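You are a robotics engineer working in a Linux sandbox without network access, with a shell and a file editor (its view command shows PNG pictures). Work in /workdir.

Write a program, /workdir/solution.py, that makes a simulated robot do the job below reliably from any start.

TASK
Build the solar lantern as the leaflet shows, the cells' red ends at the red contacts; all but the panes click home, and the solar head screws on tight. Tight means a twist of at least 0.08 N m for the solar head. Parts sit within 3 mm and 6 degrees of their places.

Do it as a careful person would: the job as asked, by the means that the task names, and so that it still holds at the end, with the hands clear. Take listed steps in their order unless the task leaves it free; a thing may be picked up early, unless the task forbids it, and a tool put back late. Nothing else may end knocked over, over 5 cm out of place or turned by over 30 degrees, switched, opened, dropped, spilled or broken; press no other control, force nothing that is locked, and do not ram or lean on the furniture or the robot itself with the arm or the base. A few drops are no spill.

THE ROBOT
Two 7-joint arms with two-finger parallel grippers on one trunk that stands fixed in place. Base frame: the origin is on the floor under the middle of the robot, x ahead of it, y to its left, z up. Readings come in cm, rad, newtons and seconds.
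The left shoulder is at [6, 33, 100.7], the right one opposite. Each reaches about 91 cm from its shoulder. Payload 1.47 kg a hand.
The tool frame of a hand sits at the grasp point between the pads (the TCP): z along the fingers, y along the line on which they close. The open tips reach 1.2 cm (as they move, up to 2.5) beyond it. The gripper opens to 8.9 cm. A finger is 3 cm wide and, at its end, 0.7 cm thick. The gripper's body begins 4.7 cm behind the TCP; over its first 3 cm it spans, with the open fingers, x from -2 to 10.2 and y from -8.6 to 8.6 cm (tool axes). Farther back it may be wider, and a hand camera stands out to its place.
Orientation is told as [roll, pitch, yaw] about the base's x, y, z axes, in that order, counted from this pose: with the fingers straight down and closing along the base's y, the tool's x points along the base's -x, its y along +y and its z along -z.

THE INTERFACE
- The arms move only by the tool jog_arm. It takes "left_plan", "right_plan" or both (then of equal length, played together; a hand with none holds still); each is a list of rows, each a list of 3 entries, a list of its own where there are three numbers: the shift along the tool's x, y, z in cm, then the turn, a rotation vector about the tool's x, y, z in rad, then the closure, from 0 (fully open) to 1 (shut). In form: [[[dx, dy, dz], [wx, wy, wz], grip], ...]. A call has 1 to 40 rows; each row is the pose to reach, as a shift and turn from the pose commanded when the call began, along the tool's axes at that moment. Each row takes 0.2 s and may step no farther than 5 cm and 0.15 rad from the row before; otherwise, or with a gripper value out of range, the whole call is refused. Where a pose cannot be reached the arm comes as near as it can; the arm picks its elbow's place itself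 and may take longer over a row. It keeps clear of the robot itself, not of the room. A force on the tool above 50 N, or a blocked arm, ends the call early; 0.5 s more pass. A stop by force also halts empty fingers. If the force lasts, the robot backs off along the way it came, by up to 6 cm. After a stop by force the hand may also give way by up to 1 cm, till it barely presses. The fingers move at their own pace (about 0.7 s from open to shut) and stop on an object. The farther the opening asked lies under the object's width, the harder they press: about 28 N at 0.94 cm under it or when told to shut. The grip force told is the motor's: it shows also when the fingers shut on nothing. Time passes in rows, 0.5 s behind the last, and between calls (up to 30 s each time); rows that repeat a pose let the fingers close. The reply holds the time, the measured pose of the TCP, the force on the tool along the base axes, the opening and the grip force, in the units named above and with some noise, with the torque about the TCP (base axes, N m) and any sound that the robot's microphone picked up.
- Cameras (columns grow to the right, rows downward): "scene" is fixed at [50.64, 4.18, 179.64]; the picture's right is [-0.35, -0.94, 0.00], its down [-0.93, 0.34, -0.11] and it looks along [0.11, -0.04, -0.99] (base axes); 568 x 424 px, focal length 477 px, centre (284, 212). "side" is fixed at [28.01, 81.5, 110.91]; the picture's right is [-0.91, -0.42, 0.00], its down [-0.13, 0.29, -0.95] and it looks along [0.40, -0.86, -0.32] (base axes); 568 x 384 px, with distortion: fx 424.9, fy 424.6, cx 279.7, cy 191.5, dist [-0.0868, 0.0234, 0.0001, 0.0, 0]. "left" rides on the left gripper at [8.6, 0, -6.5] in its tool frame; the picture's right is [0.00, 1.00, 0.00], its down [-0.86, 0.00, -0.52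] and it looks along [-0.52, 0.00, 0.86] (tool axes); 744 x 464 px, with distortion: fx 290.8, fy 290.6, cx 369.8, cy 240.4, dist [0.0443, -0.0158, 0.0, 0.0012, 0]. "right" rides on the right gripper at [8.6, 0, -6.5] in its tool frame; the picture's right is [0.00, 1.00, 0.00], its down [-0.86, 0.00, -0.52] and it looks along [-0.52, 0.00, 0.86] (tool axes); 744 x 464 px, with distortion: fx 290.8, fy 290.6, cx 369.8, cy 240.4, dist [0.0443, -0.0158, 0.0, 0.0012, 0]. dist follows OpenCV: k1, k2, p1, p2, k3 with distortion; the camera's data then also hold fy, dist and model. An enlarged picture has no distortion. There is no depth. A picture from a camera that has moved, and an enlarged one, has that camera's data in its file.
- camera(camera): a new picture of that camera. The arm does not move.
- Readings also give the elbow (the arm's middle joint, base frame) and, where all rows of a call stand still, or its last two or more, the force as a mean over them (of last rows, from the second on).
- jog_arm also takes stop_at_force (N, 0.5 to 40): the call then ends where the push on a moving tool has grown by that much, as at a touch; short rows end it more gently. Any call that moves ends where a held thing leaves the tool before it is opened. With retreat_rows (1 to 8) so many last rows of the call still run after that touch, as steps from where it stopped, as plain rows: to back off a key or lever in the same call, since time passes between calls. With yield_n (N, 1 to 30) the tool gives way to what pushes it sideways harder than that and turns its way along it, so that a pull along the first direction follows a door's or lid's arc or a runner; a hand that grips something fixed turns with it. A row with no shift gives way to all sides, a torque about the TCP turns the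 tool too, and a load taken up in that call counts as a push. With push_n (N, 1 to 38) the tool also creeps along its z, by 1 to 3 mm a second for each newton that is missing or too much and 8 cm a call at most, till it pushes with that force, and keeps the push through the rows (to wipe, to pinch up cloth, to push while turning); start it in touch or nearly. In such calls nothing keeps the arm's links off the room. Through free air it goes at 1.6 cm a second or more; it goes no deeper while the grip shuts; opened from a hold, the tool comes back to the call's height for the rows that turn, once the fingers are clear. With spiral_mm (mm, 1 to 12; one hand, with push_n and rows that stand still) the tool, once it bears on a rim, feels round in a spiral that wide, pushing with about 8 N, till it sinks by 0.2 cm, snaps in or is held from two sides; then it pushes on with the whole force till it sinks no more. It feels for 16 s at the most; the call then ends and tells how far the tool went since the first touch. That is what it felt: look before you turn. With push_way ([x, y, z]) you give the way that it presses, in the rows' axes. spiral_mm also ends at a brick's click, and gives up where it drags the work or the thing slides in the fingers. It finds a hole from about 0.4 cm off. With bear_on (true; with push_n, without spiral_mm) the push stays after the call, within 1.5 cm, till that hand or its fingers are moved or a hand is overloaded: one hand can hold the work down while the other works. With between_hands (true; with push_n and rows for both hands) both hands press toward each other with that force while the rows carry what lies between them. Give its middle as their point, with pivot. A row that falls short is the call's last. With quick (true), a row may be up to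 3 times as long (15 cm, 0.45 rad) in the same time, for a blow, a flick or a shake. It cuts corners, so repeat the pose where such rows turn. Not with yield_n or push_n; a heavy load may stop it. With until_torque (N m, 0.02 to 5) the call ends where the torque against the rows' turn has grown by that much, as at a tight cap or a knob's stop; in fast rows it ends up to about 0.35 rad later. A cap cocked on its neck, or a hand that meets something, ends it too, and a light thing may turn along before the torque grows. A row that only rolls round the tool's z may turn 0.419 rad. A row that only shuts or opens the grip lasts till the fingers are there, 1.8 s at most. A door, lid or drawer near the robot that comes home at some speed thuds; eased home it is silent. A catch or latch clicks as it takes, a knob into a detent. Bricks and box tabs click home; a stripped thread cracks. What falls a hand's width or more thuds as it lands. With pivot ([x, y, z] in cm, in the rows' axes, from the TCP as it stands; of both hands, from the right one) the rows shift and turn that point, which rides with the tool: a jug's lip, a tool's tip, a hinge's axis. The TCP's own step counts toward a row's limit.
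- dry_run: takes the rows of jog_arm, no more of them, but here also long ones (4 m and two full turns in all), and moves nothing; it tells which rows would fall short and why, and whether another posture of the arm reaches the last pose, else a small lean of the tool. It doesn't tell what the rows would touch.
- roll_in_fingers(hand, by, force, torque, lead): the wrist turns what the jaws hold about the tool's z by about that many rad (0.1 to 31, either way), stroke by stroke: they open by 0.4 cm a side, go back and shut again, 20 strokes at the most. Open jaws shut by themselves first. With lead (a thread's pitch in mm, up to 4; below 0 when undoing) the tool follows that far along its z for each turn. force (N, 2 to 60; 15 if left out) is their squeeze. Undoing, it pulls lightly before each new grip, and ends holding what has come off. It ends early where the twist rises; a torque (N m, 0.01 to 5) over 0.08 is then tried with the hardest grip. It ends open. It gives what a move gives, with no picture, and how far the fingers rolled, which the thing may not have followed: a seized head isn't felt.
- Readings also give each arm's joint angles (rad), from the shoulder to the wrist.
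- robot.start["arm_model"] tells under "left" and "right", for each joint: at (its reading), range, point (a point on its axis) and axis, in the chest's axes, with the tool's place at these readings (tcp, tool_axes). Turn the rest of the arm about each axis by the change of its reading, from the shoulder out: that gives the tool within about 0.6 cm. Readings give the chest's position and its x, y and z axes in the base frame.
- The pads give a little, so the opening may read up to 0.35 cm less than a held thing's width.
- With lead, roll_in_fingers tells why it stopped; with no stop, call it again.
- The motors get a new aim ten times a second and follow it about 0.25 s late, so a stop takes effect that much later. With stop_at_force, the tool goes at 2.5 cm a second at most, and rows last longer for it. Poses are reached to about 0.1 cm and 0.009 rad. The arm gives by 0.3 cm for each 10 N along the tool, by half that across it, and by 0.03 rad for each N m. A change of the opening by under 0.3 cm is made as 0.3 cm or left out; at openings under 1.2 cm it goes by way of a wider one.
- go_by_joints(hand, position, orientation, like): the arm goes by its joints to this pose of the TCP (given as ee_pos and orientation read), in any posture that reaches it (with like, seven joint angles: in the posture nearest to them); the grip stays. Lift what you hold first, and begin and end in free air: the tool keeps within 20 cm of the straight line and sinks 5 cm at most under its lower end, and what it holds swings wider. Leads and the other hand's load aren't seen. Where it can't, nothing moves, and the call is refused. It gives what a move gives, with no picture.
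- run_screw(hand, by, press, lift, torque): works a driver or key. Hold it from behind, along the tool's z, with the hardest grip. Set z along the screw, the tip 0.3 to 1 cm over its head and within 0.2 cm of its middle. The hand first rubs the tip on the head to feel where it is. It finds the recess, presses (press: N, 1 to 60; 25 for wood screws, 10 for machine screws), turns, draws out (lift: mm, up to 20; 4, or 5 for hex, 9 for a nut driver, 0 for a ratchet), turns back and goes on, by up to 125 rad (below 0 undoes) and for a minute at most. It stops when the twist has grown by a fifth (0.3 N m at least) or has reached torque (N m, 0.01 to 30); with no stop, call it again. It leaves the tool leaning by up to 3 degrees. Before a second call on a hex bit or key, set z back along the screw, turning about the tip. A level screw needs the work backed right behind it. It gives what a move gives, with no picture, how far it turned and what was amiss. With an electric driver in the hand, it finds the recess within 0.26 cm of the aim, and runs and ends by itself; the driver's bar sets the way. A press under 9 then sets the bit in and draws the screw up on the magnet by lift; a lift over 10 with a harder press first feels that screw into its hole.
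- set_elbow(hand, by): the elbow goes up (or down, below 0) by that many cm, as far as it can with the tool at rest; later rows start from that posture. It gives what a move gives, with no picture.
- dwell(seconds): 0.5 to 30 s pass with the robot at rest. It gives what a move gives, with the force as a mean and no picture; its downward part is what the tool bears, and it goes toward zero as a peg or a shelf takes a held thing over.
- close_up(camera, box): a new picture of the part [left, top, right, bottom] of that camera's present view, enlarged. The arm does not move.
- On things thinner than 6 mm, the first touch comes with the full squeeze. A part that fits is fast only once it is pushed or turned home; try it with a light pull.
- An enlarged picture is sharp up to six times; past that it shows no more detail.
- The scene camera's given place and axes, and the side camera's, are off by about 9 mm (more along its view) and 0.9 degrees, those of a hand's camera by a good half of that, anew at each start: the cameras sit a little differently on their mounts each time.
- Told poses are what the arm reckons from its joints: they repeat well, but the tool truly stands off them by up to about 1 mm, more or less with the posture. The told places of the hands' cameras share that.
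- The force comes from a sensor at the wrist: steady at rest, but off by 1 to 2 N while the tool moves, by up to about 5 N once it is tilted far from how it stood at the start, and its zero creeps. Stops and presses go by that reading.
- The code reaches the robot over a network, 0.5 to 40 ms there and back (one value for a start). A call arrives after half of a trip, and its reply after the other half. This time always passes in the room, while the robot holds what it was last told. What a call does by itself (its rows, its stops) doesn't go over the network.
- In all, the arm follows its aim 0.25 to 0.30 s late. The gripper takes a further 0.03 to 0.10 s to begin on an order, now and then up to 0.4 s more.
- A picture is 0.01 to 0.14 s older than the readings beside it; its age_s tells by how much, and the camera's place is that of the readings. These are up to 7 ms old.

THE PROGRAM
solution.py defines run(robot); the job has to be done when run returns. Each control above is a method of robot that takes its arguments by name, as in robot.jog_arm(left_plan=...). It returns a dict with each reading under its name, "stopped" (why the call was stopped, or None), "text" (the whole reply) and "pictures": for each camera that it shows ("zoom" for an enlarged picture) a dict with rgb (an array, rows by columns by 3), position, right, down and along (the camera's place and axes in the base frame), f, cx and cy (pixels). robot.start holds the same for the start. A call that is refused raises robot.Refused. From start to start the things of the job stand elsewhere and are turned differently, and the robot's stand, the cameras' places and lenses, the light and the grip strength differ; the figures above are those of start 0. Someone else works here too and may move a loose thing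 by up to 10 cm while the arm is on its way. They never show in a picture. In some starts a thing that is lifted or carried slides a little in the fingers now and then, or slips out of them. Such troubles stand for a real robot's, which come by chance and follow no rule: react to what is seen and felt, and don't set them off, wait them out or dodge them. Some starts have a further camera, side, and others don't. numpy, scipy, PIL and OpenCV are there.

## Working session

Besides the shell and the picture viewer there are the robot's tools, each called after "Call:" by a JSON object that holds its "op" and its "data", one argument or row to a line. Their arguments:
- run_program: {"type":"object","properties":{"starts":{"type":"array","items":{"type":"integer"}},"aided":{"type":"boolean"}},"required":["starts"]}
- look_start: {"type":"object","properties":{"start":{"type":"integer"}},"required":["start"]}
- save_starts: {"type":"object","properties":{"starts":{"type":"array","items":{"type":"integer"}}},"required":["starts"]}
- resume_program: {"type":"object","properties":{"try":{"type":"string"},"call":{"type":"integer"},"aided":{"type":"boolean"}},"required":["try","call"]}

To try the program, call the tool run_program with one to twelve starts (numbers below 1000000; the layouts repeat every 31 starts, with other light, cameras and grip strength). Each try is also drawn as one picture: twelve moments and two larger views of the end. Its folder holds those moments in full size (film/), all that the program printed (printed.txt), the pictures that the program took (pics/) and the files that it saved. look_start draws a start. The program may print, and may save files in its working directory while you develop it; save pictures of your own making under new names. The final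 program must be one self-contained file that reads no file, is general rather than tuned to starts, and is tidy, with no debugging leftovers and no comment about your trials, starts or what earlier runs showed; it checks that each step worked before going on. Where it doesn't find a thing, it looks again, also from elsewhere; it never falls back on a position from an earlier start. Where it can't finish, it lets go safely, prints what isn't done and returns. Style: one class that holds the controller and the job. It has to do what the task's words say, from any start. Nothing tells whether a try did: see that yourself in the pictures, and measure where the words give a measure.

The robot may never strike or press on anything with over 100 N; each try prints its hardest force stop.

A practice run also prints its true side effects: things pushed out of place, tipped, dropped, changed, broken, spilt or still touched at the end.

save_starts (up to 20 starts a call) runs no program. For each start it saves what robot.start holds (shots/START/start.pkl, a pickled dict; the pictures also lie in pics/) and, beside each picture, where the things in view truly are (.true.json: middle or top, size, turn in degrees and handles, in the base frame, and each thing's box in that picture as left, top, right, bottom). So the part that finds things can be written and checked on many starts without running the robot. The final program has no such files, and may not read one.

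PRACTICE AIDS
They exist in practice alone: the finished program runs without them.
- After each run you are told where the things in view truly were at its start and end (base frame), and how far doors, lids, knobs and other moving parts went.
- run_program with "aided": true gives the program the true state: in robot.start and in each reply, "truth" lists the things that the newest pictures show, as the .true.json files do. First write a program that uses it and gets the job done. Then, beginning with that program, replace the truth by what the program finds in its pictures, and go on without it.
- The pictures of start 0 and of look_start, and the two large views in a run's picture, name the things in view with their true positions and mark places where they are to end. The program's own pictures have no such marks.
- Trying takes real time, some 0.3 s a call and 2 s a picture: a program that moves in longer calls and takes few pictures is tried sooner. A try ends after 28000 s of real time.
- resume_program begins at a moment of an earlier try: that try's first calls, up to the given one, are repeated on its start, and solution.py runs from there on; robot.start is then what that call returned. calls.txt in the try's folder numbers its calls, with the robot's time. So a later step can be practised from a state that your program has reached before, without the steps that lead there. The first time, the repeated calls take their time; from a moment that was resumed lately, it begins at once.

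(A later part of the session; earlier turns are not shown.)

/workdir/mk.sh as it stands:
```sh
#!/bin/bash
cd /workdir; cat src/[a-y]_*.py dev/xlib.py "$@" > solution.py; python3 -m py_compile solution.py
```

```bash
cd /workdir; cat src/d_see.py
```

```text
    # -------------------------------------------------------------- knowing where things are

    def add(self, kind, pose=UPRIGHT, home=None):
        self.things.append(Thing(kind, pose, home, home is not None))
        return self.things[-1]

    def lantern(self):
        return [thing for thing in self.things if thing.seat is not None]

    def in_lantern(self, thing, pose):
        """Tells whether a loose thing in that pose lies in or on the lantern."""
        return thing is not self.base and clearance(pose[None] @ thing.kind.box, self.base.pose[None] @ cuboid((-5.6, 5.6), (-5.6, 5.6), (0, 25))) < 0

    def carried_by(self, thing):
        """The thing and all that is built into it or stands in it."""
        if thing is self.base:
            return self.lantern()
        return [other for other in self.things if other is thing or other.stowed and other.home is thing]

    def update(self, thing, pose):
        change = pose @ inverse(thing.pose)
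        for member in self.carried_by(thing):
            member.pose = change @ member.pose

    def others(self, without):
        return [thing for thing in self.things if thing not in without]

    def blockers(self, around, without=()):
        """The solids of the things near a pose, which may hide it."""
        return [(thing.kind.model.solids, thing.pose) for thing in self.others(without) if np.linalg.norm((thing.pose - around)[:2, 3]) < 22]

    def model_of(self, members):
        """One wire model of several things, in the frame of the first."""
        return assembled([(member.kind.model, inverse(members[0].pose) @ member.pose) for member in members])

    def find(self, views, thing, region, floor=0.0):
        """Where in the region, that high over the table, the pictures may show a thing: scores and poses, the best first."""
        kind, members = thing.kind, self.carried_by(thing)
        model, obstacles = self.model_of(members), self.others(members + [thing.home] * (kind is CELL))
        bare = [masked(view, [(other.kind.model.corners, other.pose) for other in obstacles], 0) for view in views]
        found = []
        for rest in kind.rests:
            lie = shift(z=self.table + floor) @ resting(kind, rest)
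            reach = np.maximum(np.ptp(carry(lie, kind.model.corners), axis=0)[:2] / 8, 1.0)
            for colours, pose in likely_poses(bare, kind, lie, region, self.room + [other.pose @ other.kind.box for other in obstacles]):
                frame = pose @ inverse(lie) @ shift(z=self.table)
                pose, support = refit(views, model, pose, frame, [*reach, 0.01, 0.001, 0.001, 0.2], self.blockers(pose, members))
                self.note('    cand', kind.name, pose[:3, 3], support, colours)
                found.append((support + colours, pose))
        return sorted(found, key=lambda each: -each[0])

    def wide_view(self, hand):
        """A picture of all that the hand's camera sees, with the fingers out of the way if they are empty."""
        if self.closure[hand] > 0 and not self.holds(hand):
            self.fingers(hand, WIDEST)
        return self.look(hand)

    def peer(self, point, yaws):
        """A picture of the table round a point, by the nearer hand that is free; as a list, empty if none can be had."""
        for hand in sorted(HANDS, key=lambda hand: abs(point[1] - self.shoulder(hand)[1])):
            with contextlib.suppress(Mishap):
                if not self.holds(hand) and self.gaze(hand, np.r_[point[:2], self.table], 36, yaws):
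                    return [self.wide_view(hand)]
        return []

    def locate(self, views, thing, region, floor=0.0):
        """Puts a thing where the pictures show it, after a closer look if they leave a doubt; tells whether it was found."""
        found = self.find(views, thing, region, floor) if views else []
        sure = found[:1] if found and found[0][0] > 0.3 + max([0.8] + [score for score, _ in found[1:]]) else []
        for score, pose in found[:3]:
            if not sure and score > 0.6:
                point = (pose @ thing.kind.box)[:2, 3]
                close = self.peer(point, (PI, 2.2, -2.2))
                sure = [each for each in self.find(close, thing, (point - 5, point + 5), floor) if each[0] > 1.0] if close else []
        if sure:
            pose, turns = sure[0][1], thing.kind.turns if sure[0][1][2, 2] > 0.9 else 0
            alike = [pose @ turn(z=2 * PI * k / turns) for k in range(turns)] or [pose]
            self.update(thing, min(alike, key=lambda each: np.abs(each - thing.pose)[:3, :3].sum()))
        return bool(sure)

    def overview(self, offset):
        """Pictures of the table, two by each hand."""
        views = []
        for hand, side in zip(HANDS, (1, -1)):
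            for x, tilt in ((48, 0.3), (66, 0.6)):
                with contextlib.suppress(Mishap):
                    self.travel(hand, shift(x - abs(offset) / 2, side * (21 - offset), self.table + 33) @ turn(y=-tilt) @ turn(z=PI) @ DOWN)
                    views.append(self.wide_view(hand))
        return views

    def search(self, views, kind, floor=0.0):
        """Finds a new thing, with what stands in it, in the pictures of the table, taking more of them from elsewhere if need be."""
        thing = self.add(kind)
        for slot in kind.slots:
            self.add(kind.holds, slot, thing)
        for offset in (None, 12, -6):
            if offset is not None:
                views += self.overview(offset)
            if any(self.locate(some, thing, WORKSPACE, floor) for some in ([[view] for view in views[:-5:-1]] if kind is BASE else [views[-4:]])):
                return thing
        raise Mishap(f'the {kind.name} is not to be seen')

    def survey(self):
        """Finds the base, calibrates the cameras on it, then finds the room's edges and all other things."""
        self.things = []
        views = self.overview(0)
        self.front, self.room = room_layout(views, self.table)
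        self.base = self.search(views, BASE)
        self.base.seat = np.eye(4)
        self.sights = self.sight_base()
        self.calibrate(0.15)
        for view in views:
            view.pose = view.told @ self.mount_error[view.hand]
        self.front, self.room = room_layout(views, self.table)
        for kind in (ROOF, RACK, HOLDER):
            self.search(views, kind)
        cells = [self.search(views, CELL, 0.5) for _ in range(2)]
        middle = np.mean([cell.pose[:3, 3] for cell in cells], axis=0)
        rest = self.add(REST, shift(*middle[:2], self.table) @ turn(z=heading(cells[0].pose, 2)))
        for cell in cells:
            cell.home = rest
        for kind in (COVER, HEAD, CANDLE):
            self.search(views, kind)
        self.unknown = []

    def sight_base(self):
        """Looks at the base from several sides; gives for each picture the hand, its camera's told pose and the base's pose in that camera."""
        sights = []
        for hand in HANDS[::-1]:
            for yaw in (-0.7, -2.0, 2.0, 0.7):
                if self.gaze(hand, self.base.pose[:3, 3] + (0, 0, 2), 38, [yaw]):
                    view = self.look(hand, [self.base.pose[:3, 3] + (0, 0, 2)], 10)
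                    pose, support = refit([view], BASE.model, self.base.pose, self.base.pose, [1.8, 1.8, 1.2, 0.03, 0.03, 0.08])
                    if not sights:
                        pose = toward_contacts(view, pose)
                        self.base.pose = self.base.pose @ turn(z=heading(inverse(self.base.pose) @ pose))
                        pose, support = refit([view], BASE.model, pose, pose, [0.5, 0.5, 0.5, 0.03, 0.03, 0.03])
                    if support > 0.5:
                        sights.append((hand, view.told, inverse(view.pose) @ pose))
        if min(sum(sight[0] == hand for sight in sights) for hand in HANDS) < 2:
            raise Mishap('the base is not seen well enough to calibrate the cameras')
        return sights

    def calibrate(self, doubt):
        """Works out how the cameras sit, where the base is and how high the table, which is known within the doubt."""
        guess = shift(*self.base.pose[:2, 3], self.table) @ turn(z=heading(self.base.pose))

        def misfit(values):
            errors, base = dict(zip(HANDS, values[:12].reshape(2, 6))), guess @ step(values[12:])
            return np.concatenate([six_of(inverse(base) @ told @ step(errors[hand]) @ seen) / (0.04, 0.04, 0.05, 0.005, 0.005, 0.003)
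                                   for hand, told, seen in self.sights] +
                                  [error / (0.5, 0.5, 0.5, 0.01, 0.01, 0.01) for error in errors.values()] +
                                  [values[14:17] / (doubt, 0.002, 0.002)])

        values = optimize.least_squares(misfit, optimize.least_squares(misfit, np.zeros(18)).x, loss='soft_l1').x
        self.mount_error = dict(zip(HANDS, map(step, values[:12].reshape(2, 6))))
        self.base.pose = guess @ step(values[12:] * (1, 1, 1, 0, 0, 1))
        self.table = self.base.pose[2, 3]

    def feel_table(self):
        """Touches a free spot of the table with the finger tips, and corrects the cameras and all heights by what it feels."""
        spots, inland, reach = self.table_spots()
        space = np.minimum(distance_from([*self.room, *self.boxes()], spots), inland)
        poses = [shift(*spots[k], self.table + tip_depth(0)) @ turn(z=yaw) @ DOWN
                 for k in np.argsort(0.1 * np.abs(reach['left'] - 50) - np.minimum(space, 5))[:100] for yaw in (PI, 2, -2)]
        obstacles = self.obstacles('left')
        pose = next((pose for pose in poses if self.strain('left', pose, HOVER, 0, obstacles) < 1.5), poses[0])
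        self.fingers('left', 0)
        self.travel('left', shift(z=HOVER) @ pose)
        self.move('left', shift(z=1.2) @ pose, 0.5, stop_at_force=5)
        if not self.glide('left', shift(z=-1.2) @ pose, 0.1, stop_at_force=2.5):
            raise Mishap('the table is not felt where it was seen')
        change = self.tool('left')[2, 3] - pose[2, 3]
        self.table += change
        for thing in self.things:
            thing.pose = shift(z=change) @ thing.pose
        self.calibrate(0.003)
        self.note('  TABLE', change, self.table, *[six_of(e) * [1, 1, 1, 100, 100, 100] for e in self.mount_error.values()], self.base.pose[:3, 3])
        self.rise('left', HOVER)

    def fit(self, view, thing, spread, least=0.45):
        """The pose of a thing, with what is built into it, near where it should be; None if it is not there."""
        members = self.lantern() if thing is self.base else [thing]
        centre = (thing.pose @ thing.kind.box)[:3, 3]
        frame = thing.pose if abs(thing.pose[2, 2]) > 0.9 else shift(*centre) @ turn(z=heading(thing.pose, 2))
        pose, support = refit([view], self.model_of(members), thing.pose, frame, spread, self.blockers(thing.pose, members))
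        return pose if support > least else None

    def confirm(self, view, thing, spread):
        """Updates a thing's pose from a picture; it counts as lost if it is not there."""
        pose = self.fit(view, thing, spread)
        if pose is None:
            self.lost = thing
            raise Mishap(f'the {thing.kind.name} is not where it was')
        self.update(thing, pose)

    def look_at_load(self, *others):
        hand, load = self.active, self.load
        self.update(load, self.tool(hand) @ load.grip)
        return self.look(hand, self.outline(load, *others), 1.2)

    def pinches(self, width):
        """Tells whether the opening fits a part of that width."""
        return -min(0.45, width / 2) < self.opening(self.active) - width < 0.25

    def check_grip(self):
        """A part that is no longer between the pads is lost, somewhere under the hand."""
        load = self.load
        if not self.pinches(load.hold.width):
            self.update(load, self.tool(self.active) @ load.grip)
            self.update(load, shift(z=self.table - self.outline(load)[:, 2].min()) @ load.pose)
            self.load, self.lost = None, load
            raise Mishap(f'the {load.kind.name} has left the hand')

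    def confirm_load(self, views):
        """Fits the part in the hand, which may have slid between the pads or left them.

        Across the pads a pane shows too little of itself; there it lies where the hand's other parts were seen to lie.
        """
        self.check_grip()
        load, tool = self.load, self.tool(self.active)
        frame, blockers = tool @ shift(z=tip_depth(load.hold.width) - 0.7), self.blockers(tool, self.carried_by(load))
        across = np.array([1, 0.001, 1, 0.001, 1, 0.001] if load.hold is BY_FACES else [1] * 6)
        pose, support = refit(views, load.kind.model, tool @ load.grip, frame, across * [0.1, 0.08, 0.06, 0.01, 0.005, 0.02], blockers)
        if load.hold is not BY_FACES or len(views) > 1:
            slid, borne_out = refit(views, load.kind.model, tool @ load.grip, frame, across * [1.2, 0.08, 1.2, 0.015, 0.2, 0.03], blockers)
            pose = slid if borne_out > support + 0.06 else pose
        self.update(load, pose)
        load.grip = inverse(tool) @ pose
        if load.kind in (CELL, COVER, POST):
            self.pad_offsets[self.active].append(load.grip[1, 3])

    def likely_places(self, thing):
        """The free slots of a part's fixture and the seat that it was bound for; each with a spread and a name."""
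        filled = np.array([other.pose[:3, 3] for other in self.others([thing])])
        slots = [thing.home.pose @ slot for slot in thing.home.kind.slots] if thing.home else []
        places = [(pose, [0.15, 0.15, 0.1, 0.04, 0.04, 0.03], 'stowed') for pose in slots if np.linalg.norm(filled - pose[:3, 3], axis=1).min() > 1]
        if thing.aim is not None:
            places.append((shift(z=thing.kind.snap) @ self.base.pose @ thing.aim, [0.2, 0.2, 0.8, 0.02, 0.02, 0.02], 'on its seat'))
        return places

    def inspect(self, thing, point):
        """Looks at the table round a point from three sides, and finds the thing there; tells whether it did."""
        views = [view for yaws in ((1.2, 2.0, 0.6), (-1.2, -2.0, -0.6), (PI, 2.2, -2.2)) for view in self.peer(point, yaws)]
        if views and thing is self.base and (pose := self.fit(views[-1], thing, TURNED, 0.6)) is not None:
            self.update(thing, pose)
            return True
        if len(views) < 2 or thing.kind in (BASE, HOLDER, RACK):
            return self.locate(views, thing, (point - 20, point + 20))
        if thing.kind in (POST, PANE) and self.fit(views[-1], thing.home, NUDGED) is None:
            self.locate(views, thing.home, (point - 25, point + 25))
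        beyond = [*self.room, self.front @ cuboid((-200, 0.5), (-200, 200), (-1, 0))]
        return self.recognise([over_table(view, beyond, self.table) for view in views], thing, point)

    def recognise(self, views, thing, point):
        """Finds a part near a point, be it flat on the table, in a likely place or askew on other things; tells whether it did."""
        kind, found = thing.kind, []
        tumbled, filling = tumbled_poses(views, kind, self.others([thing]), np.r_[point, self.table])
        flat = [(pose, [0.01, 0.01, 0.01, 0.001, 0.001, 0.001], 'flat') for _, pose in self.find(views, thing, (point - 20, point + 20))[:2]]
        guesses = flat + [(pose, [0.5, 0.5, 0.5, 0.12, 0.12, 0.2], 'askew') for pose in tumbled]
        if kind is POST:
            guesses += [(pose @ shift(z=12.1) @ turn(y=PI), np.add(spread, (0, 0, 0.8, 0, 0, 0)), how) for pose, spread, how in guesses[:5]]
        for pose, spread, how in guesses + self.likely_places(thing):
            pose, support = refit(views, kind.model, pose, pose @ shift(*kind.box[:3, 3]), spread, self.blockers(pose, [thing]))
            if support > 0.5 and carry(pose, kind.model.corners)[:, 2].min() > self.table - 0.4:
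                found.append((support + 0.5 * filling(pose) + 0.05 * pose[2, 2] + 0.07 * (how != 'askew'), pose, how))
            self.note('    any', kind.name, how, (pose @ kind.box)[:3, 3], pose[:3, 2], support, filling(pose))
        score, pose, how = max(found, key=lambda each: each[0], default=(0, None, None))
        if score < 0.85:
            return False
        if not kind.turns and pose[2, 2] < 0.9:
            pose = pose @ turn(z=math.atan2(-pose[2, 1], -pose[2, 0]))
        thing.pose, thing.stowed, thing.askew = pose, how == 'stowed', how in ('askew', 'on its seat')
        return True

    def seek(self, thing):
        """Finds a thing that is not where it should be: near there first, then all over the table."""
        thing.stowed = False
        if self.inspect(thing, (thing.pose @ thing.kind.box)[:2, 3]):
            return
        for offset in (0, 12):
            for _, pose in self.find(self.overview(offset), thing, WORKSPACE)[:2]:
                if self.inspect(thing, (pose @ thing.kind.box)[:2, 3]):
                    return
        raise Mishap(f'the {thing.kind.name} is not to be seen')

    def review(self):
        """Looks over the table, and finds again whatever has left its place."""
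        views = self.overview(0)
        for thing in self.others([self.load, *self.lantern()[1:]]):
            members = self.carried_by(thing)
            support = fine_fit(views, self.model_of(members), thing.pose, thing.pose, [0.1] * 3 + [0.01] * 3, self.blockers(thing.pose, members))[1]
            self.note('  review', thing.kind.name, support)
            if support < 0.4 and not thing.stowed and thing.kind is not REST:
                self.locate(views, thing, WORKSPACE, 0.25 * (thing.kind is CELL))
```

```bash
cd /workdir; cat src/e_plan.py src/f_job.py; cat dev/full.py; cat dev/xlib.py
```

```text
    # -------------------------------------------------------------- planning

    def strain(self, hand, pose, rise, opening, obstacles):
        """How awkward it is to come straight down to a pose from that high; infinite where it is out of reach or blocked."""
        cost = 6 * lean(pose) ** 2 + 0.01 * abs(pose[1, 3] - self.shoulder(hand)[1])
        boxes = pose @ hand_boxes(opening)
        if bounds(boxes)[0][:, 2].min() < self.table - 0.2 or clearance(boxes, obstacles, 0.2) < 0.12:
            return math.inf
        for height in (0, rise):
            angles = self.posture(hand, shift(z=height) @ pose)
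            gap = -1 if angles is None else clearance(self.body(hand, angles, opening)[1], obstacles)
            if gap < 0.12:
                return math.inf
            near_limits = np.maximum([0.9 - angles[3], 0.5 - angles[5], abs(angles[6]) - 2.6], 0).sum()
            cost += 0.6 * max(0, 1.2 - gap) + 2 * near_limits + 0.03 * angles[6] ** 2
        return cost

    def plan(self, thing, pose, targets, seated, known=None):
        """The easiest hand and grip that take a thing from a pose to one of the targets: its seats, or places on the table.

        known keeps the strains that have been worked out for this thing in the present scene.
        """
        kind, members, best, known = thing.kind, self.carried_by(thing), None, {} if known is None else known
        passed = [other for other in self.lantern() if other.kind.name in PASSED.get(kind.name, ())]
        lift, under = (max(kind.lead, HOVER), passed) if self.in_lantern(thing, pose) else (HOVER, [thing.home] * (kind is CELL))
        around = {(hand, placing): self.obstacles(hand, members + (passed * seated if placing else under))
                  for hand in HANDS for placing in (False, True)}
        held = thing is self.load and pose is thing.pose

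        def strain(hand, tool, rise, opening, placing):
            key = hand, (tool.round(1) + 0.0).tobytes(), rise, opening
            if key not in known:
                known[key] = self.strain(hand, tool, rise, min(opening, WIDEST), around[hand, placing])
            return known[key]

        def least_cost(choice):
            return choice[1].cost + 6 * lean(pose @ choice[0]) ** 2

        choices = [(inverse(thing.grip), thing.hold)] if held else sorted(grips(kind, pose, self.table), key=least_cost)
        for (grip, hold), hand in itertools.product(choices, [self.active] if held else HANDS):
            bound = best.cost if best else math.inf
            if least_cost((grip, hold)) > bound:
                break
            lead, tilt, drop = (kind.lead, hold.tilt, hold.drop) if seated else (HOVER, 0.85, 0)
            options = [target for target in targets if lean(target @ grip) < tilt + 0.06]
            first, slack = min(((hold.cost + strain(hand, pose @ grip, lift, hold.width + slack, False) + 0.6 / slack, slack)
                                for slack in (1.4, 0.7) if options and not held), default=(0, 0))
            for target in options if first < bound else ():
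                cost = first + strain(hand, shift(z=drop) @ target @ grip, lead - drop, hold.width + RELEASE, True) + 0.1 * (hand != self.active)
                if cost < (best.cost if best else math.inf):
                    best = SimpleNamespace(cost=cost, thing=thing, hand=hand, grip=grip, hold=hold, slack=slack, lift=lift, target=target)
        return best

    def first_plan(self, things, seats):
        """A plan that takes one of the things straight to the first of the seats (lists of poses) for which there is one."""
        return next((plan for poses in seats for thing in things if (plan := self.plan(thing, thing.pose, poses, True))), None)

    def seats(self, kind, seat):
        """The poses, all alike to look at, in which a part fills its seat."""
        count = 1 if kind is CELL else kind.turns or 16
        ends = [UPRIGHT, shift(z=10.2) @ turn(y=PI)] if kind is PANE else [UPRIGHT]
        return [self.base.pose @ seat @ end @ turn(z=2 * PI * k / count) for end in ends for k in range(count)]

    def table_spots(self):
        """A grid of spots on the table, how far each is from the front edge, and how far from each shoulder."""
        spots = np.mgrid[30:80:1.0, -32:41:1.0].reshape(2, -1).T
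        inland = (spots - self.front[:2, 3]) @ self.front[:2, 0]
        return spots, inland, {hand: np.linalg.norm(spots - self.shoulder(hand)[:2], axis=1) for hand in HANDS}

    def building_site(self):
        """Poses for the base that both arms reach from above, and the small parts that lie in the way there."""
        small = [thing for thing in self.things if thing.kind in (COVER, CANDLE, HEAD) and thing.seat is None]
        fixed = np.array(self.room + self.boxes([*small, *self.lantern()]))
        tall = [box for box in fixed if bounds(box)[1][2] > self.table + 8]
        spots, inland, reach = self.table_spots()
        away = np.linalg.norm(spots - self.base.pose[:2, 3], axis=1)
        awkward = np.maximum(reach['right'] - 60, 0) + np.maximum(reach['left'] - 65, 0)
        if awkward[away.argmin()] < 2:
            return [], []
        cost = (awkward + 0.03 * away + 0.25 * np.maximum(14 - inland, 0) + 0.25 * np.maximum(14 - distance_from(tall, spots), 0) +
                sum(1.5 * (distance_from([thing.pose @ thing.kind.box], spots) < 8.5) for thing in small))
        yaw = heading(self.base.pose)
        for k in np.argsort(np.where(inland > 8.5, cost, np.inf))[:600]:
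            poses = [shift(*spots[k], self.table) @ turn(z=yaw - wrap(yaw, PI / 2) + n * PI / 2) for n in range(4)]
            outline = poses[0][None] @ BASE.box
            if clearance(outline, fixed) > 1.2:
                return poses, [thing for thing in small if clearance(outline, thing.pose[None] @ thing.kind.box) < 1.2]
        return [], []

    def free_places(self, thing, keep_clear=()):
        """Lists of poses in which a thing may be laid aside, one list for each spot, the roomiest and handiest first."""
        lie = resting(thing.kind, thing.kind.rests[0])
        radius = np.linalg.norm(carry(lie, thing.kind.model.corners)[:, :2], axis=1).max()
        boxes = [*self.room, *self.boxes([thing]), *keep_clear]
        spots, inland, reach = self.table_spots()
        gap = distance_from(boxes, spots) - radius
        tall = distance_from([box for box in boxes if bounds(box)[1][2] > self.table + 8], spots)
        cost = (0.03 * np.linalg.norm(spots - thing.pose[:2, 3], axis=1) + 0.5 * np.maximum(3 - gap, 0) + 0.2 * np.maximum(13 - tall, 0) +
                0.2 * np.maximum(radius + 4 - inland, 0) + 0.3 * np.maximum(np.minimum(*reach.values()) - 62, 0))
        cost[(gap < 0.8) | (inland < radius + 1.5)] = np.inf
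        for _ in range(15):
            k = cost.argmin()
            if cost[k] == np.inf:
                return
            cost[np.linalg.norm(spots - spots[k], axis=1) < 4] = np.inf
            yield [shift(*spots[k], self.table) @ turn(z=n * PI / 4) @ lie for n in range(8)]

    def detour(self, thing, seats=None, keep_clear=()):
        """A plan that lays a thing aside; with seats, so that it can go into one of them from there. None if there is none."""
        known = {}
        for poses in self.free_places(thing, keep_clear):
            if seats is None and thing.kind is CANDLE:
                poses = [pose for pose in poses if pose[0, 2] < -0.5]
            plans = [plan for pose in poses if (plan := self.plan(thing, thing.pose, [pose], False, known))]
            for plan in plans if seats is not None else ():
                onward = self.plan(thing, plan.target, seats, True, known)
                plan.cost += 3 * onward.cost if onward else math.inf
            if any(plan.cost < math.inf for plan in plans):
                return min(plans, key=lambda plan: plan.cost)
        return None

    # -------------------------------------------------------------- handling

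    def outline(self, *things):
        return np.vstack([carry(thing.pose @ thing.kind.box, CUBE) for thing in things])

    def pick(self, plan):
        hand, thing, width = plan.hand, plan.thing, plan.hold.width
        if thing is self.load:
            return
        expected = thing.pose
        self.fingers(hand, width + plan.slack)
        self.travel(hand, shift(z=HOVER) @ thing.pose @ plan.grip)
        subject = thing.home if thing.stowed and thing.kind is PANE else thing
        sway, height = 0.05 if subject.kind is POST else 0.002, 0.3 if thing.kind is CELL else 0.04
        spread = [0.3, 0.3, 0.1, 0.03, 0.03, 0.08] if thing.askew else [0.8, 0.8, height, sway, sway, 0.15]
        self.confirm(self.look(hand, self.outline(subject), 1.5), subject, spread)
        if np.linalg.norm((thing.pose - expected)[:3, 3]) > 1.2:
            raise Mishap(f'the {thing.kind.name} has been moved')
        goal = thing.pose @ plan.grip
        self.move(hand, shift(z=HOVER - 0.8) @ goal)
        if thing.kind is CELL and thing.pose[2, 3] > self.table + 0.95:
            self.glide(hand, shift(z=0.5) @ goal, 0.5, stop_at_force=5)
            self.glide(hand, shift(z=-0.4) @ goal, 0.12, stop_at_force=2.5)
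        else:
            self.glide(hand, goal, 0.5, stop_at_force=5)
        if self.tool(hand)[2, 3] > goal[2, 3] + (0.5 if thing.askew else 0.3):
            raise Mishap(f'the fingers met something over the {thing.kind.name}')
        self.fingers(hand, 0)
        if not self.pinches(width):
            self.fingers(hand, max(width + plan.slack, self.opening(hand) + RELEASE))
            self.lost = thing
            raise Mishap(f'the {thing.kind.name} is not between the pads')
        missed = six_of(inverse(self.tool(hand)) @ goal) * (1, 0, 1, 0, 1, 0)
        missed[1] = np.median(self.pad_offsets[hand][-5:])
        self.load, thing.grip, thing.hold = thing, step(missed) @ inverse(plan.grip), plan.hold
        thing.stowed = thing.askew = False
        self.rise(hand, plan.lift)

    def let_go(self, hand):
        thing = self.load
        self.update(thing, self.tool(hand) @ thing.grip)
        self.fingers(hand, thing.hold.width + RELEASE)
        self.load = None
        tips = bounds(self.tool(hand) @ hand_boxes(thing.hold.width))[0][:, 2].min()
        self.rise(hand, max(HOVER, self.outline(thing)[:, 2].max() + 1 - tips))

    def set_down(self, plan):
        hand, thing = plan.hand, plan.thing
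        self.travel(hand, shift(z=HOVER) @ plan.target @ inverse(thing.grip))
        self.confirm_load([self.look_at_load()])
        goal = plan.target @ inverse(thing.grip)
        self.move(hand, shift(z=1.5) @ goal, 0.5, stop_at_force=5)
        self.glide(hand, shift(z=-0.4) @ goal, 0.2, stop_at_force=3)
        self.let_go(hand)
        self.update(thing, plan.target)
        self.confirm(self.look(hand, self.outline(thing), 1.5), thing, [0.8, 0.8, 0.1, 0.005, 0.005, 0.15])

    def align(self, hand, seat):
        """Brings the part right over its seat, by pictures that show both; gives the tool's pose with the part seated."""
        thing = self.load
        for _ in range(4):
            views = [self.look_at_load(self.base)]
            if not thing.hold.drop:
                self.confirm(views[0], self.base, NUDGED)
            self.confirm_load(views + (self.side_views(thing) if thing.kind is PANE else []))
            target = self.base.pose @ seat
            if not thing.kind.turns:
                target = target @ turn(z=heading(inverse(target) @ thing.pose))
            goal = target @ inverse(thing.grip)
            error = six_of(inverse(shift(z=thing.kind.lead) @ target) @ thing.pose)
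            self.note(f'align {thing.kind.name}', error)
            if np.linalg.norm((target - thing.pose)[:2, 3]) < 0.08 and np.linalg.norm(error[3:]) < 0.02:
                break
            self.move(hand, shift(z=thing.kind.lead) @ goal)
        return goal

    def press(self, hand, force, **options):
        down = self.tool(hand)[2, :3] * -1
        return self.jog(hand, [np.zeros(6)] * 6, push_n=force, push_way=down.tolist(), **options)

    def lower(self, hand, goal, feel):
        """Lowers the part till it bears, feeling round for the way in if asked; tells whether it has entered its seat."""
        kind, drop = self.load.kind, self.load.hold.drop
        entered = 1.5 if kind is PANE else kind.snap + 0.25

        def height():
            return self.tool(hand)[2, 3] - goal[2, 3] - drop

        self.glide(hand, shift(z=-0.2 - height()) @ self.tool(hand), 0.3, stop_at_force=4)
        self.note(f'touch {kind.name}', (self.tool(hand) - goal)[:3, 3])
        self.check_grip()
        if kind is PANE and entered < height() < kind.lead - drop - 2.5:
            self.glide(hand, shift(z=-0.2 - height()) @ self.tool(hand), 0.3, stop_at_force=10, yield_n=2)
            self.note(f'push {kind.name}', (self.tool(hand) - goal)[:3, 3])
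        elif kind is not PANE and feel and height() > entered:
            self.press(hand, 8, spiral_mm=3)
            self.note(f'spiral {kind.name}', (self.tool(hand) - goal)[:3, 3])
        return height() < entered

    def click_home(self, hand):
        """Pushes the part home, ever harder till it has been heard to click; tells whether it did."""
        for force in (20, 30, 36):
            self.press(hand, force)
            self.note('press', force, self.tool(hand)[:3, 3], self.heard)
            if 'snap' in self.heard:
                return True
        return False

    def roll(self, hand, angle, **options):
        """Turns the head in the fingers; gives how far they rolled, and whether the twist rose to the torque asked for."""
        text = self.call('roll_in_fingers', hand=hand, by=angle, lead=math.copysign(4, angle), force=30, **options)['text']
        self.closure[hand] = 1 - self.opening(hand) / WIDEST
        return float(re.search(r'rolled: (-?[\d.]+)', text)[1]), 'rose to the torque' in text

    def screw_tight(self, hand):
        """Turns the head on till the twist is well over what counts as tight; takes it off again if it binds within its first turn."""
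        rolled, tight = self.roll(hand, 14, torque=0.15)
        if tight and rolled > 2 * PI:
            return True
        self.roll(hand, -14)
        self.fingers(hand, 0)
        return False

    def insert(self, plan):
        hand, thing, kind = plan.hand, plan.thing, plan.thing.kind
        thing.aim = inverse(self.base.pose) @ plan.target
        self.travel(hand, shift(z=kind.lead) @ plan.target @ inverse(thing.grip))
        for attempt, aside in enumerate((0, 0, 0.15, -0.15)):
            goal = self.align(hand, thing.aim @ shift(y=aside * (kind is PANE)))
            self.heard = ''
            if self.lower(hand, goal, kind is CELL or attempt > 0):
                if kind is PANE or (self.screw_tight(hand) if kind is HEAD else self.click_home(hand)):
                    break
            self.rise(hand, goal[2, 3] + kind.lead - self.tool(hand)[2, 3])
        else:
            raise Mishap(f'the {kind.name} does not go in')
        self.let_go(hand)
        self.check_seated(hand, thing)
        thing.seat = thing.aim

    def check_seated(self, hand, thing):
        """Looks how the lantern stands now, and whether a part that gave no click is all the way in."""
        thing.pose = self.base.pose @ thing.aim
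        view = self.look(hand, self.outline(thing, self.base), 0.8)
        lantern = self.fit(view, self.base, TURNED if thing.kind is HEAD else NUDGED)
        if lantern is not None:
            self.update(self.base, lantern)
        thing.pose = self.base.pose @ thing.aim
        if 'snap' not in self.heard:
            view = next(iter(self.side_views(thing)), view) if thing.kind is PANE else view
            play = 0.8 if thing.kind is HEAD else 0.002
            seen = self.fit(view, thing, [play, play, 1.0, 0.001, 0.001, 0.001])
            self.note(f'placed {thing.kind.name}', seen is not None and six_of(inverse(thing.pose) @ seen))
            if seen is None:
                self.lost = thing
                raise Mishap(f'the {thing.kind.name} is not in its seat')
            if (seen - thing.pose)[2, 3] > 0.3:
                thing.pose, thing.askew = seen, True
                raise Mishap(f'the {thing.kind.name} stands too high')

    # -------------------------------------------------------------- the job

    def lay_aside(self, thing, keep_clear=()):
        plan = self.detour(thing, keep_clear=keep_clear)
        if plan is None:
            raise Mishap(f'the {thing.kind.name} cannot be laid aside')
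        self.pick(plan)
        self.set_down(plan)

    def prepare_site(self):
        if self.load and self.load is not self.base:
            self.lay_aside(self.load)
        poses, in_the_way = self.building_site()
        for thing in in_the_way:
            self.lay_aside(thing, [poses[0] @ BASE.box])
        if poses:
            plan = self.plan(self.base, self.base.pose, poses, False)
            if plan is None:
                raise Mishap('the base is out of reach')
            self.pick(plan)
            self.set_down(plan)

    def fit_part(self, kind, seats):
        """Builds in one part of a kind, on the farthest free seat that it can be taken to, by way of the table if need be.

        A part in the hand goes first, then one that has fallen on the lantern, then one that has left its fixture.
        """
        filled = np.array([thing.seat[:3, 3] for thing in self.lantern() if thing.kind is kind] + [(0, 0, -9)])
        free = sorted((seat for seat in seats if np.linalg.norm(filled - seat[:3, 3], axis=1).min() > 1), key=lambda seat: -(self.base.pose @ seat)[0, 3])
        free = [self.seats(kind, seat) for seat in free]
        loose = sorted((thing for thing in self.things if thing.kind is kind and thing.seat is None), key=lambda thing: -thing.pose[1, 3])
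        loose = [self.load] if self.load else [thing for thing in loose if self.in_lantern(thing, thing.pose)] or loose
        for group in ([thing for thing in loose if thing.stowed == stowed] for stowed in (False, True)):
            plan = self.first_plan(group, free)
            if plan is None and group and (aside := self.detour(group[0], sum(free, []))):
                self.pick(aside)
                self.set_down(aside)
                plan = self.first_plan(group[:1], free)
            if plan:
                self.pick(plan)
                return self.insert(plan)
        raise Mishap(f'the {kind.name} lies so that it cannot be taken to its place')

    def recover(self, attempt):
        """After a mishap: lifts the hand clear, sees whether it still holds its part, and finds what has gone astray."""
        if self.active and self.tool(self.active)[2, 3] < self.table + 25:
            self.rise(self.active, 3)
        if self.load:
            with contextlib.suppress(Mishap):
                self.confirm_load([self.look_at_load()])
        if self.lost:
            self.seek(self.lost)
            self.lost = None
        elif attempt > 1 and not self.unknown:
            self.review()

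    def persist(self, action, *arguments):
        """Does a step of the job, recovering from mishaps and beginning it anew a few times."""
        for attempt in range(ATTEMPTS):
            try:
                if attempt:
                    self.recover(attempt)
                return action(*arguments)
            except Mishap as mishap:
                self.note('MISHAP', self.reply['clock'], mishap)
                if attempt == ATTEMPTS - 1:
                    raise

    def note(self, *a): pass

    def withdraw(self):
        """Lays down what the hand still holds, and takes both hands clear."""
        if self.load:
            with contextlib.suppress(Mishap):
                self.lay_aside(self.load)
        if self.load:
            self.glide(self.active, shift(z=self.table - self.tool(self.active)[2, 3]) @ self.tool(self.active), 1.0, stop_at_force=4)
            self.let_go(self.active)
        for hand in HANDS:
            try:
                self.park(hand)
            except Mishap:
                self.glide(hand, shift(z=8) @ self.tool(hand))

    def build(self):
        """Does the whole job, or as much of it as can be done, and says what is left."""
        left = [kind for kind, seats in STEPS for _ in seats]
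        try:
            self.persist(self.survey)
            self.persist(self.feel_table)
            self.persist(self.prepare_site)
            for kind, seats in STEPS:
                for _ in seats:
                    self.persist(self.fit_part, kind, seats)
                    left.remove(kind)
            print('The lantern is built.')
        except Mishap as mishap:
            print(f'Stopped: {mishap}. Not built in: {", ".join(kind.name for kind in left)}.')
        with contextlib.suppress(Mishap):
            self.withdraw()
def job(s): s.build()

import pickle, time, traceback, io
np.set_printoptions(precision=2, suppress=True, linewidth=220)
LOG = io.StringIO()
def log(*a): print(*[round(float(x), 2) if isinstance(x, (float, np.floating)) else x for x in a], file=LOG)
_refit = refit
def refit(views, model, pose, frame, spread, blockers=()):
    p, q = _refit(views, model, pose, frame, spread, blockers)
    if X.who:
        log('      fit', X.who, [v.n for v in views], six_of(inverse(frame) @ p @ inverse(pose) @ frame), q)
        for v in views: FITS.append((v.n, X.who, p, q))
    return p, q
FITS = []
STATES = {}
CASES = []
import copy
KINDS = {k.name: k for k in (BASE, CELL, COVER, CANDLE, POST, PANE, ROOF, HEAD, REST, HOLDER, RACK)}
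class X(LanternBuilder):
    who = None
    def __init__(s, robot):
        super().__init__(robot); s.truth = robot.start.get('truth'); s.views = []; s.n = 0
    def call(s, control, **a):
        s.n += 1
        r = super().call(control, **a)
        if r.get('truth'): s.truth = r['truth']
        if control != 'close_up':
            h = a.get('hand') or ('left' if 'left_plan' in a else 'right')
            extra = [l.replace('the force on the tool changed by as much as was asked; the commanded pose now lies on the row\'s line, as far along as the tool got','touch')[:300] for l in r['text'].splitlines() if not l.startswith(('clock', 'left_', 'right_', 'chest', 'left joints', 'right joints'))]
            log('   ', s.n, f"{r['clock']:.0f}s", control[:4], h[0], np.array(r[h + '_ee_pos']), 'F', np.array(r[h + '_ft_force']).round(1), 'w', r[h + '_grip_width'], 'j3', r[h + '_joint angles'][2], {k: v for k, v in a.items() if 'plan' not in k and k not in ('position', 'like', 'orientation', 'hand', 'push_way')} or '', extra or '')
        else: s.rgb = r['pictures']['zoom']['rgb']; s.n < 12 and log('zoomtext', r['text'][:200].replace('\n', '|'))
        return r
    def look(s, hand, pts=None, margin=1.):
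        v = super().look(hand, pts, margin); v.n = len(s.views)
        s.views.append(dict(tag=f'c{s.n}', hand=hand, told=v.told, pose=v.pose, focal=v.focal, centre=v.centre, jpg=cv2.imencode('.jpg', s.rgb, [1, 96])[1], opening=s.opening(hand), truth=s.truth, things=s.world()['things']))
        return v
    def note(s, *a): log(' ', *a)
    def world(s): return dict(room=s.room, front=s.front, things=[(t.kind.name, t.pose, next((k for k, o in enumerate(s.things) if o is t.home and t.stowed), None)) for t in s.things])
    def fit(s, view, thing, *a, **k): X.who = thing.kind.name; return super().fit(view, thing, *a, **k)
    def find(s, *a, **k): X.who = None; return super().find(*a, **k)
    def seek(s, t):
        log('  seek', t.kind.name, t.pose[:3, 3]); super().seek(t); c = (t.pose @ t.kind.box)[:3, 3]
        near = min(s.truth or [], key=lambda o: np.linalg.norm(c - o['centre']), default=None)
        log('  seek found', c, t.pose[:3, 2], 'stowed' * t.stowed, near and (near['name'], np.array(near['centre'])))
    def recognise(s, views, t, point):
        X.who = None; CASES.append(dict(ids=[v.n for v in views], thing=s.things.index(t), point=point, state=s.state(), truth=s.truth)); return super().recognise(views, t, point)
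    def confirm_load(s, *a, **k): X.who = s.load.kind.name; return super().confirm_load(*a, **k)
    def survey(s):
        super().survey(); pickle.dump(s.world(), open('world.pkl', 'wb'))
        log('SURVEY', s.table, *[six_of(e) * [1, 1, 1, 100, 100, 100] for e in s.mount_error.values()], [(t.kind.name, t.pose[:2, 3]) for t in s.things if not t.stowed])
    def pick(s, plan):
        log('PICK', plan.thing.kind.name, plan.hand, 'call', s.n, plan.thing.pose[:3, 3], '->', plan.target[:3, 3], 'cost', plan.cost); return super().pick(plan)
    def persist(s, action, *a):
        STATES[s.n] = s.state(); log('STEP', s.n, action.__name__, a[0].name if a else ''); return super().persist(action, *a)
    def state(s):
        ix = lambda t: None if t is None else s.things.index(t)
        return copy.deepcopy(dict(things=[(t.kind.name, t.pose, ix(t.home), t.stowed, t.seat, t.aim) for t in s.things], **{k: getattr(s, k) for k in ('closure', 'mount_error', 'pad_offsets', 'table', 'front', 'room', 'unknown', 'active', 'sights')}))
    def restore(s, run, n):
        S = dict(pickle.load(open(f'/workdir/runs/{run}/states.pkl', 'rb'))[n]); T = S.pop('things'); vars(s).update(S)
        s.things = [Thing(KINDS[k], p, None, st, seat=se, aim=a) for k, p, h, st, se, a in T]
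        for t, r in zip(s.things, T): t.home = None if r[2] is None else s.things[r[2]]
        s.base = s.things[0]; s.n = n
        import json
        s.robot.start['pictures'] = {h: dict(json.load(open(f'/workdir/runs/{run}/pics/000_{h}.json')), rgb=np.zeros((464, 744, 3))) for h in HANDS}
    def dump(s):
        pickle.dump(STATES, open('states.pkl', 'wb')); pickle.dump(CASES, open('cases.pkl', 'wb'))
        pickle.dump(s.views, open('views.pkl', 'wb')); pickle.dump(FITS, open('fits.pkl', 'wb')); open('log.txt', 'w').write(LOG.getvalue())
def run(robot):
    s = X(robot)
    try: job(s)
    except Exception as e: log(traceback.format_exc()); print('EXC', repr(e)[:150])
    finally: s.dump()
```

```bash
cd /workdir; ./mk.sh dev/full.py; wc -l solution.py; cat ev.sh; cat lg.sh
```

```text
1763 solution.py
#!/bin/bash
# ev.sh RUN: events of all starts of a batch
for d in /workdir/runs/$(printf %03d $1)_start*; do echo "== ${d##*start}"; awk '/^PICK/{p=$2" "$3} /MISHAP|seek f/{sub(/MISHAP [0-9.]* /,""); print "  ["p"]" substr($0,1,130)} /spiral [a-z]* \[/{s=s" "$2} /^  touch/{t++} END{print "  touches",t,"spirals",s}' $d/log.txt | uniq | head -${N:-12}; done
#!/bin/bash
# lg.sh RUN START [pattern]
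d=$(ls -d /workdir/runs/$(printf %03d $1)_start$2)
grep -v "^    " $d/log.txt | cut -c1-${W:-200}
```

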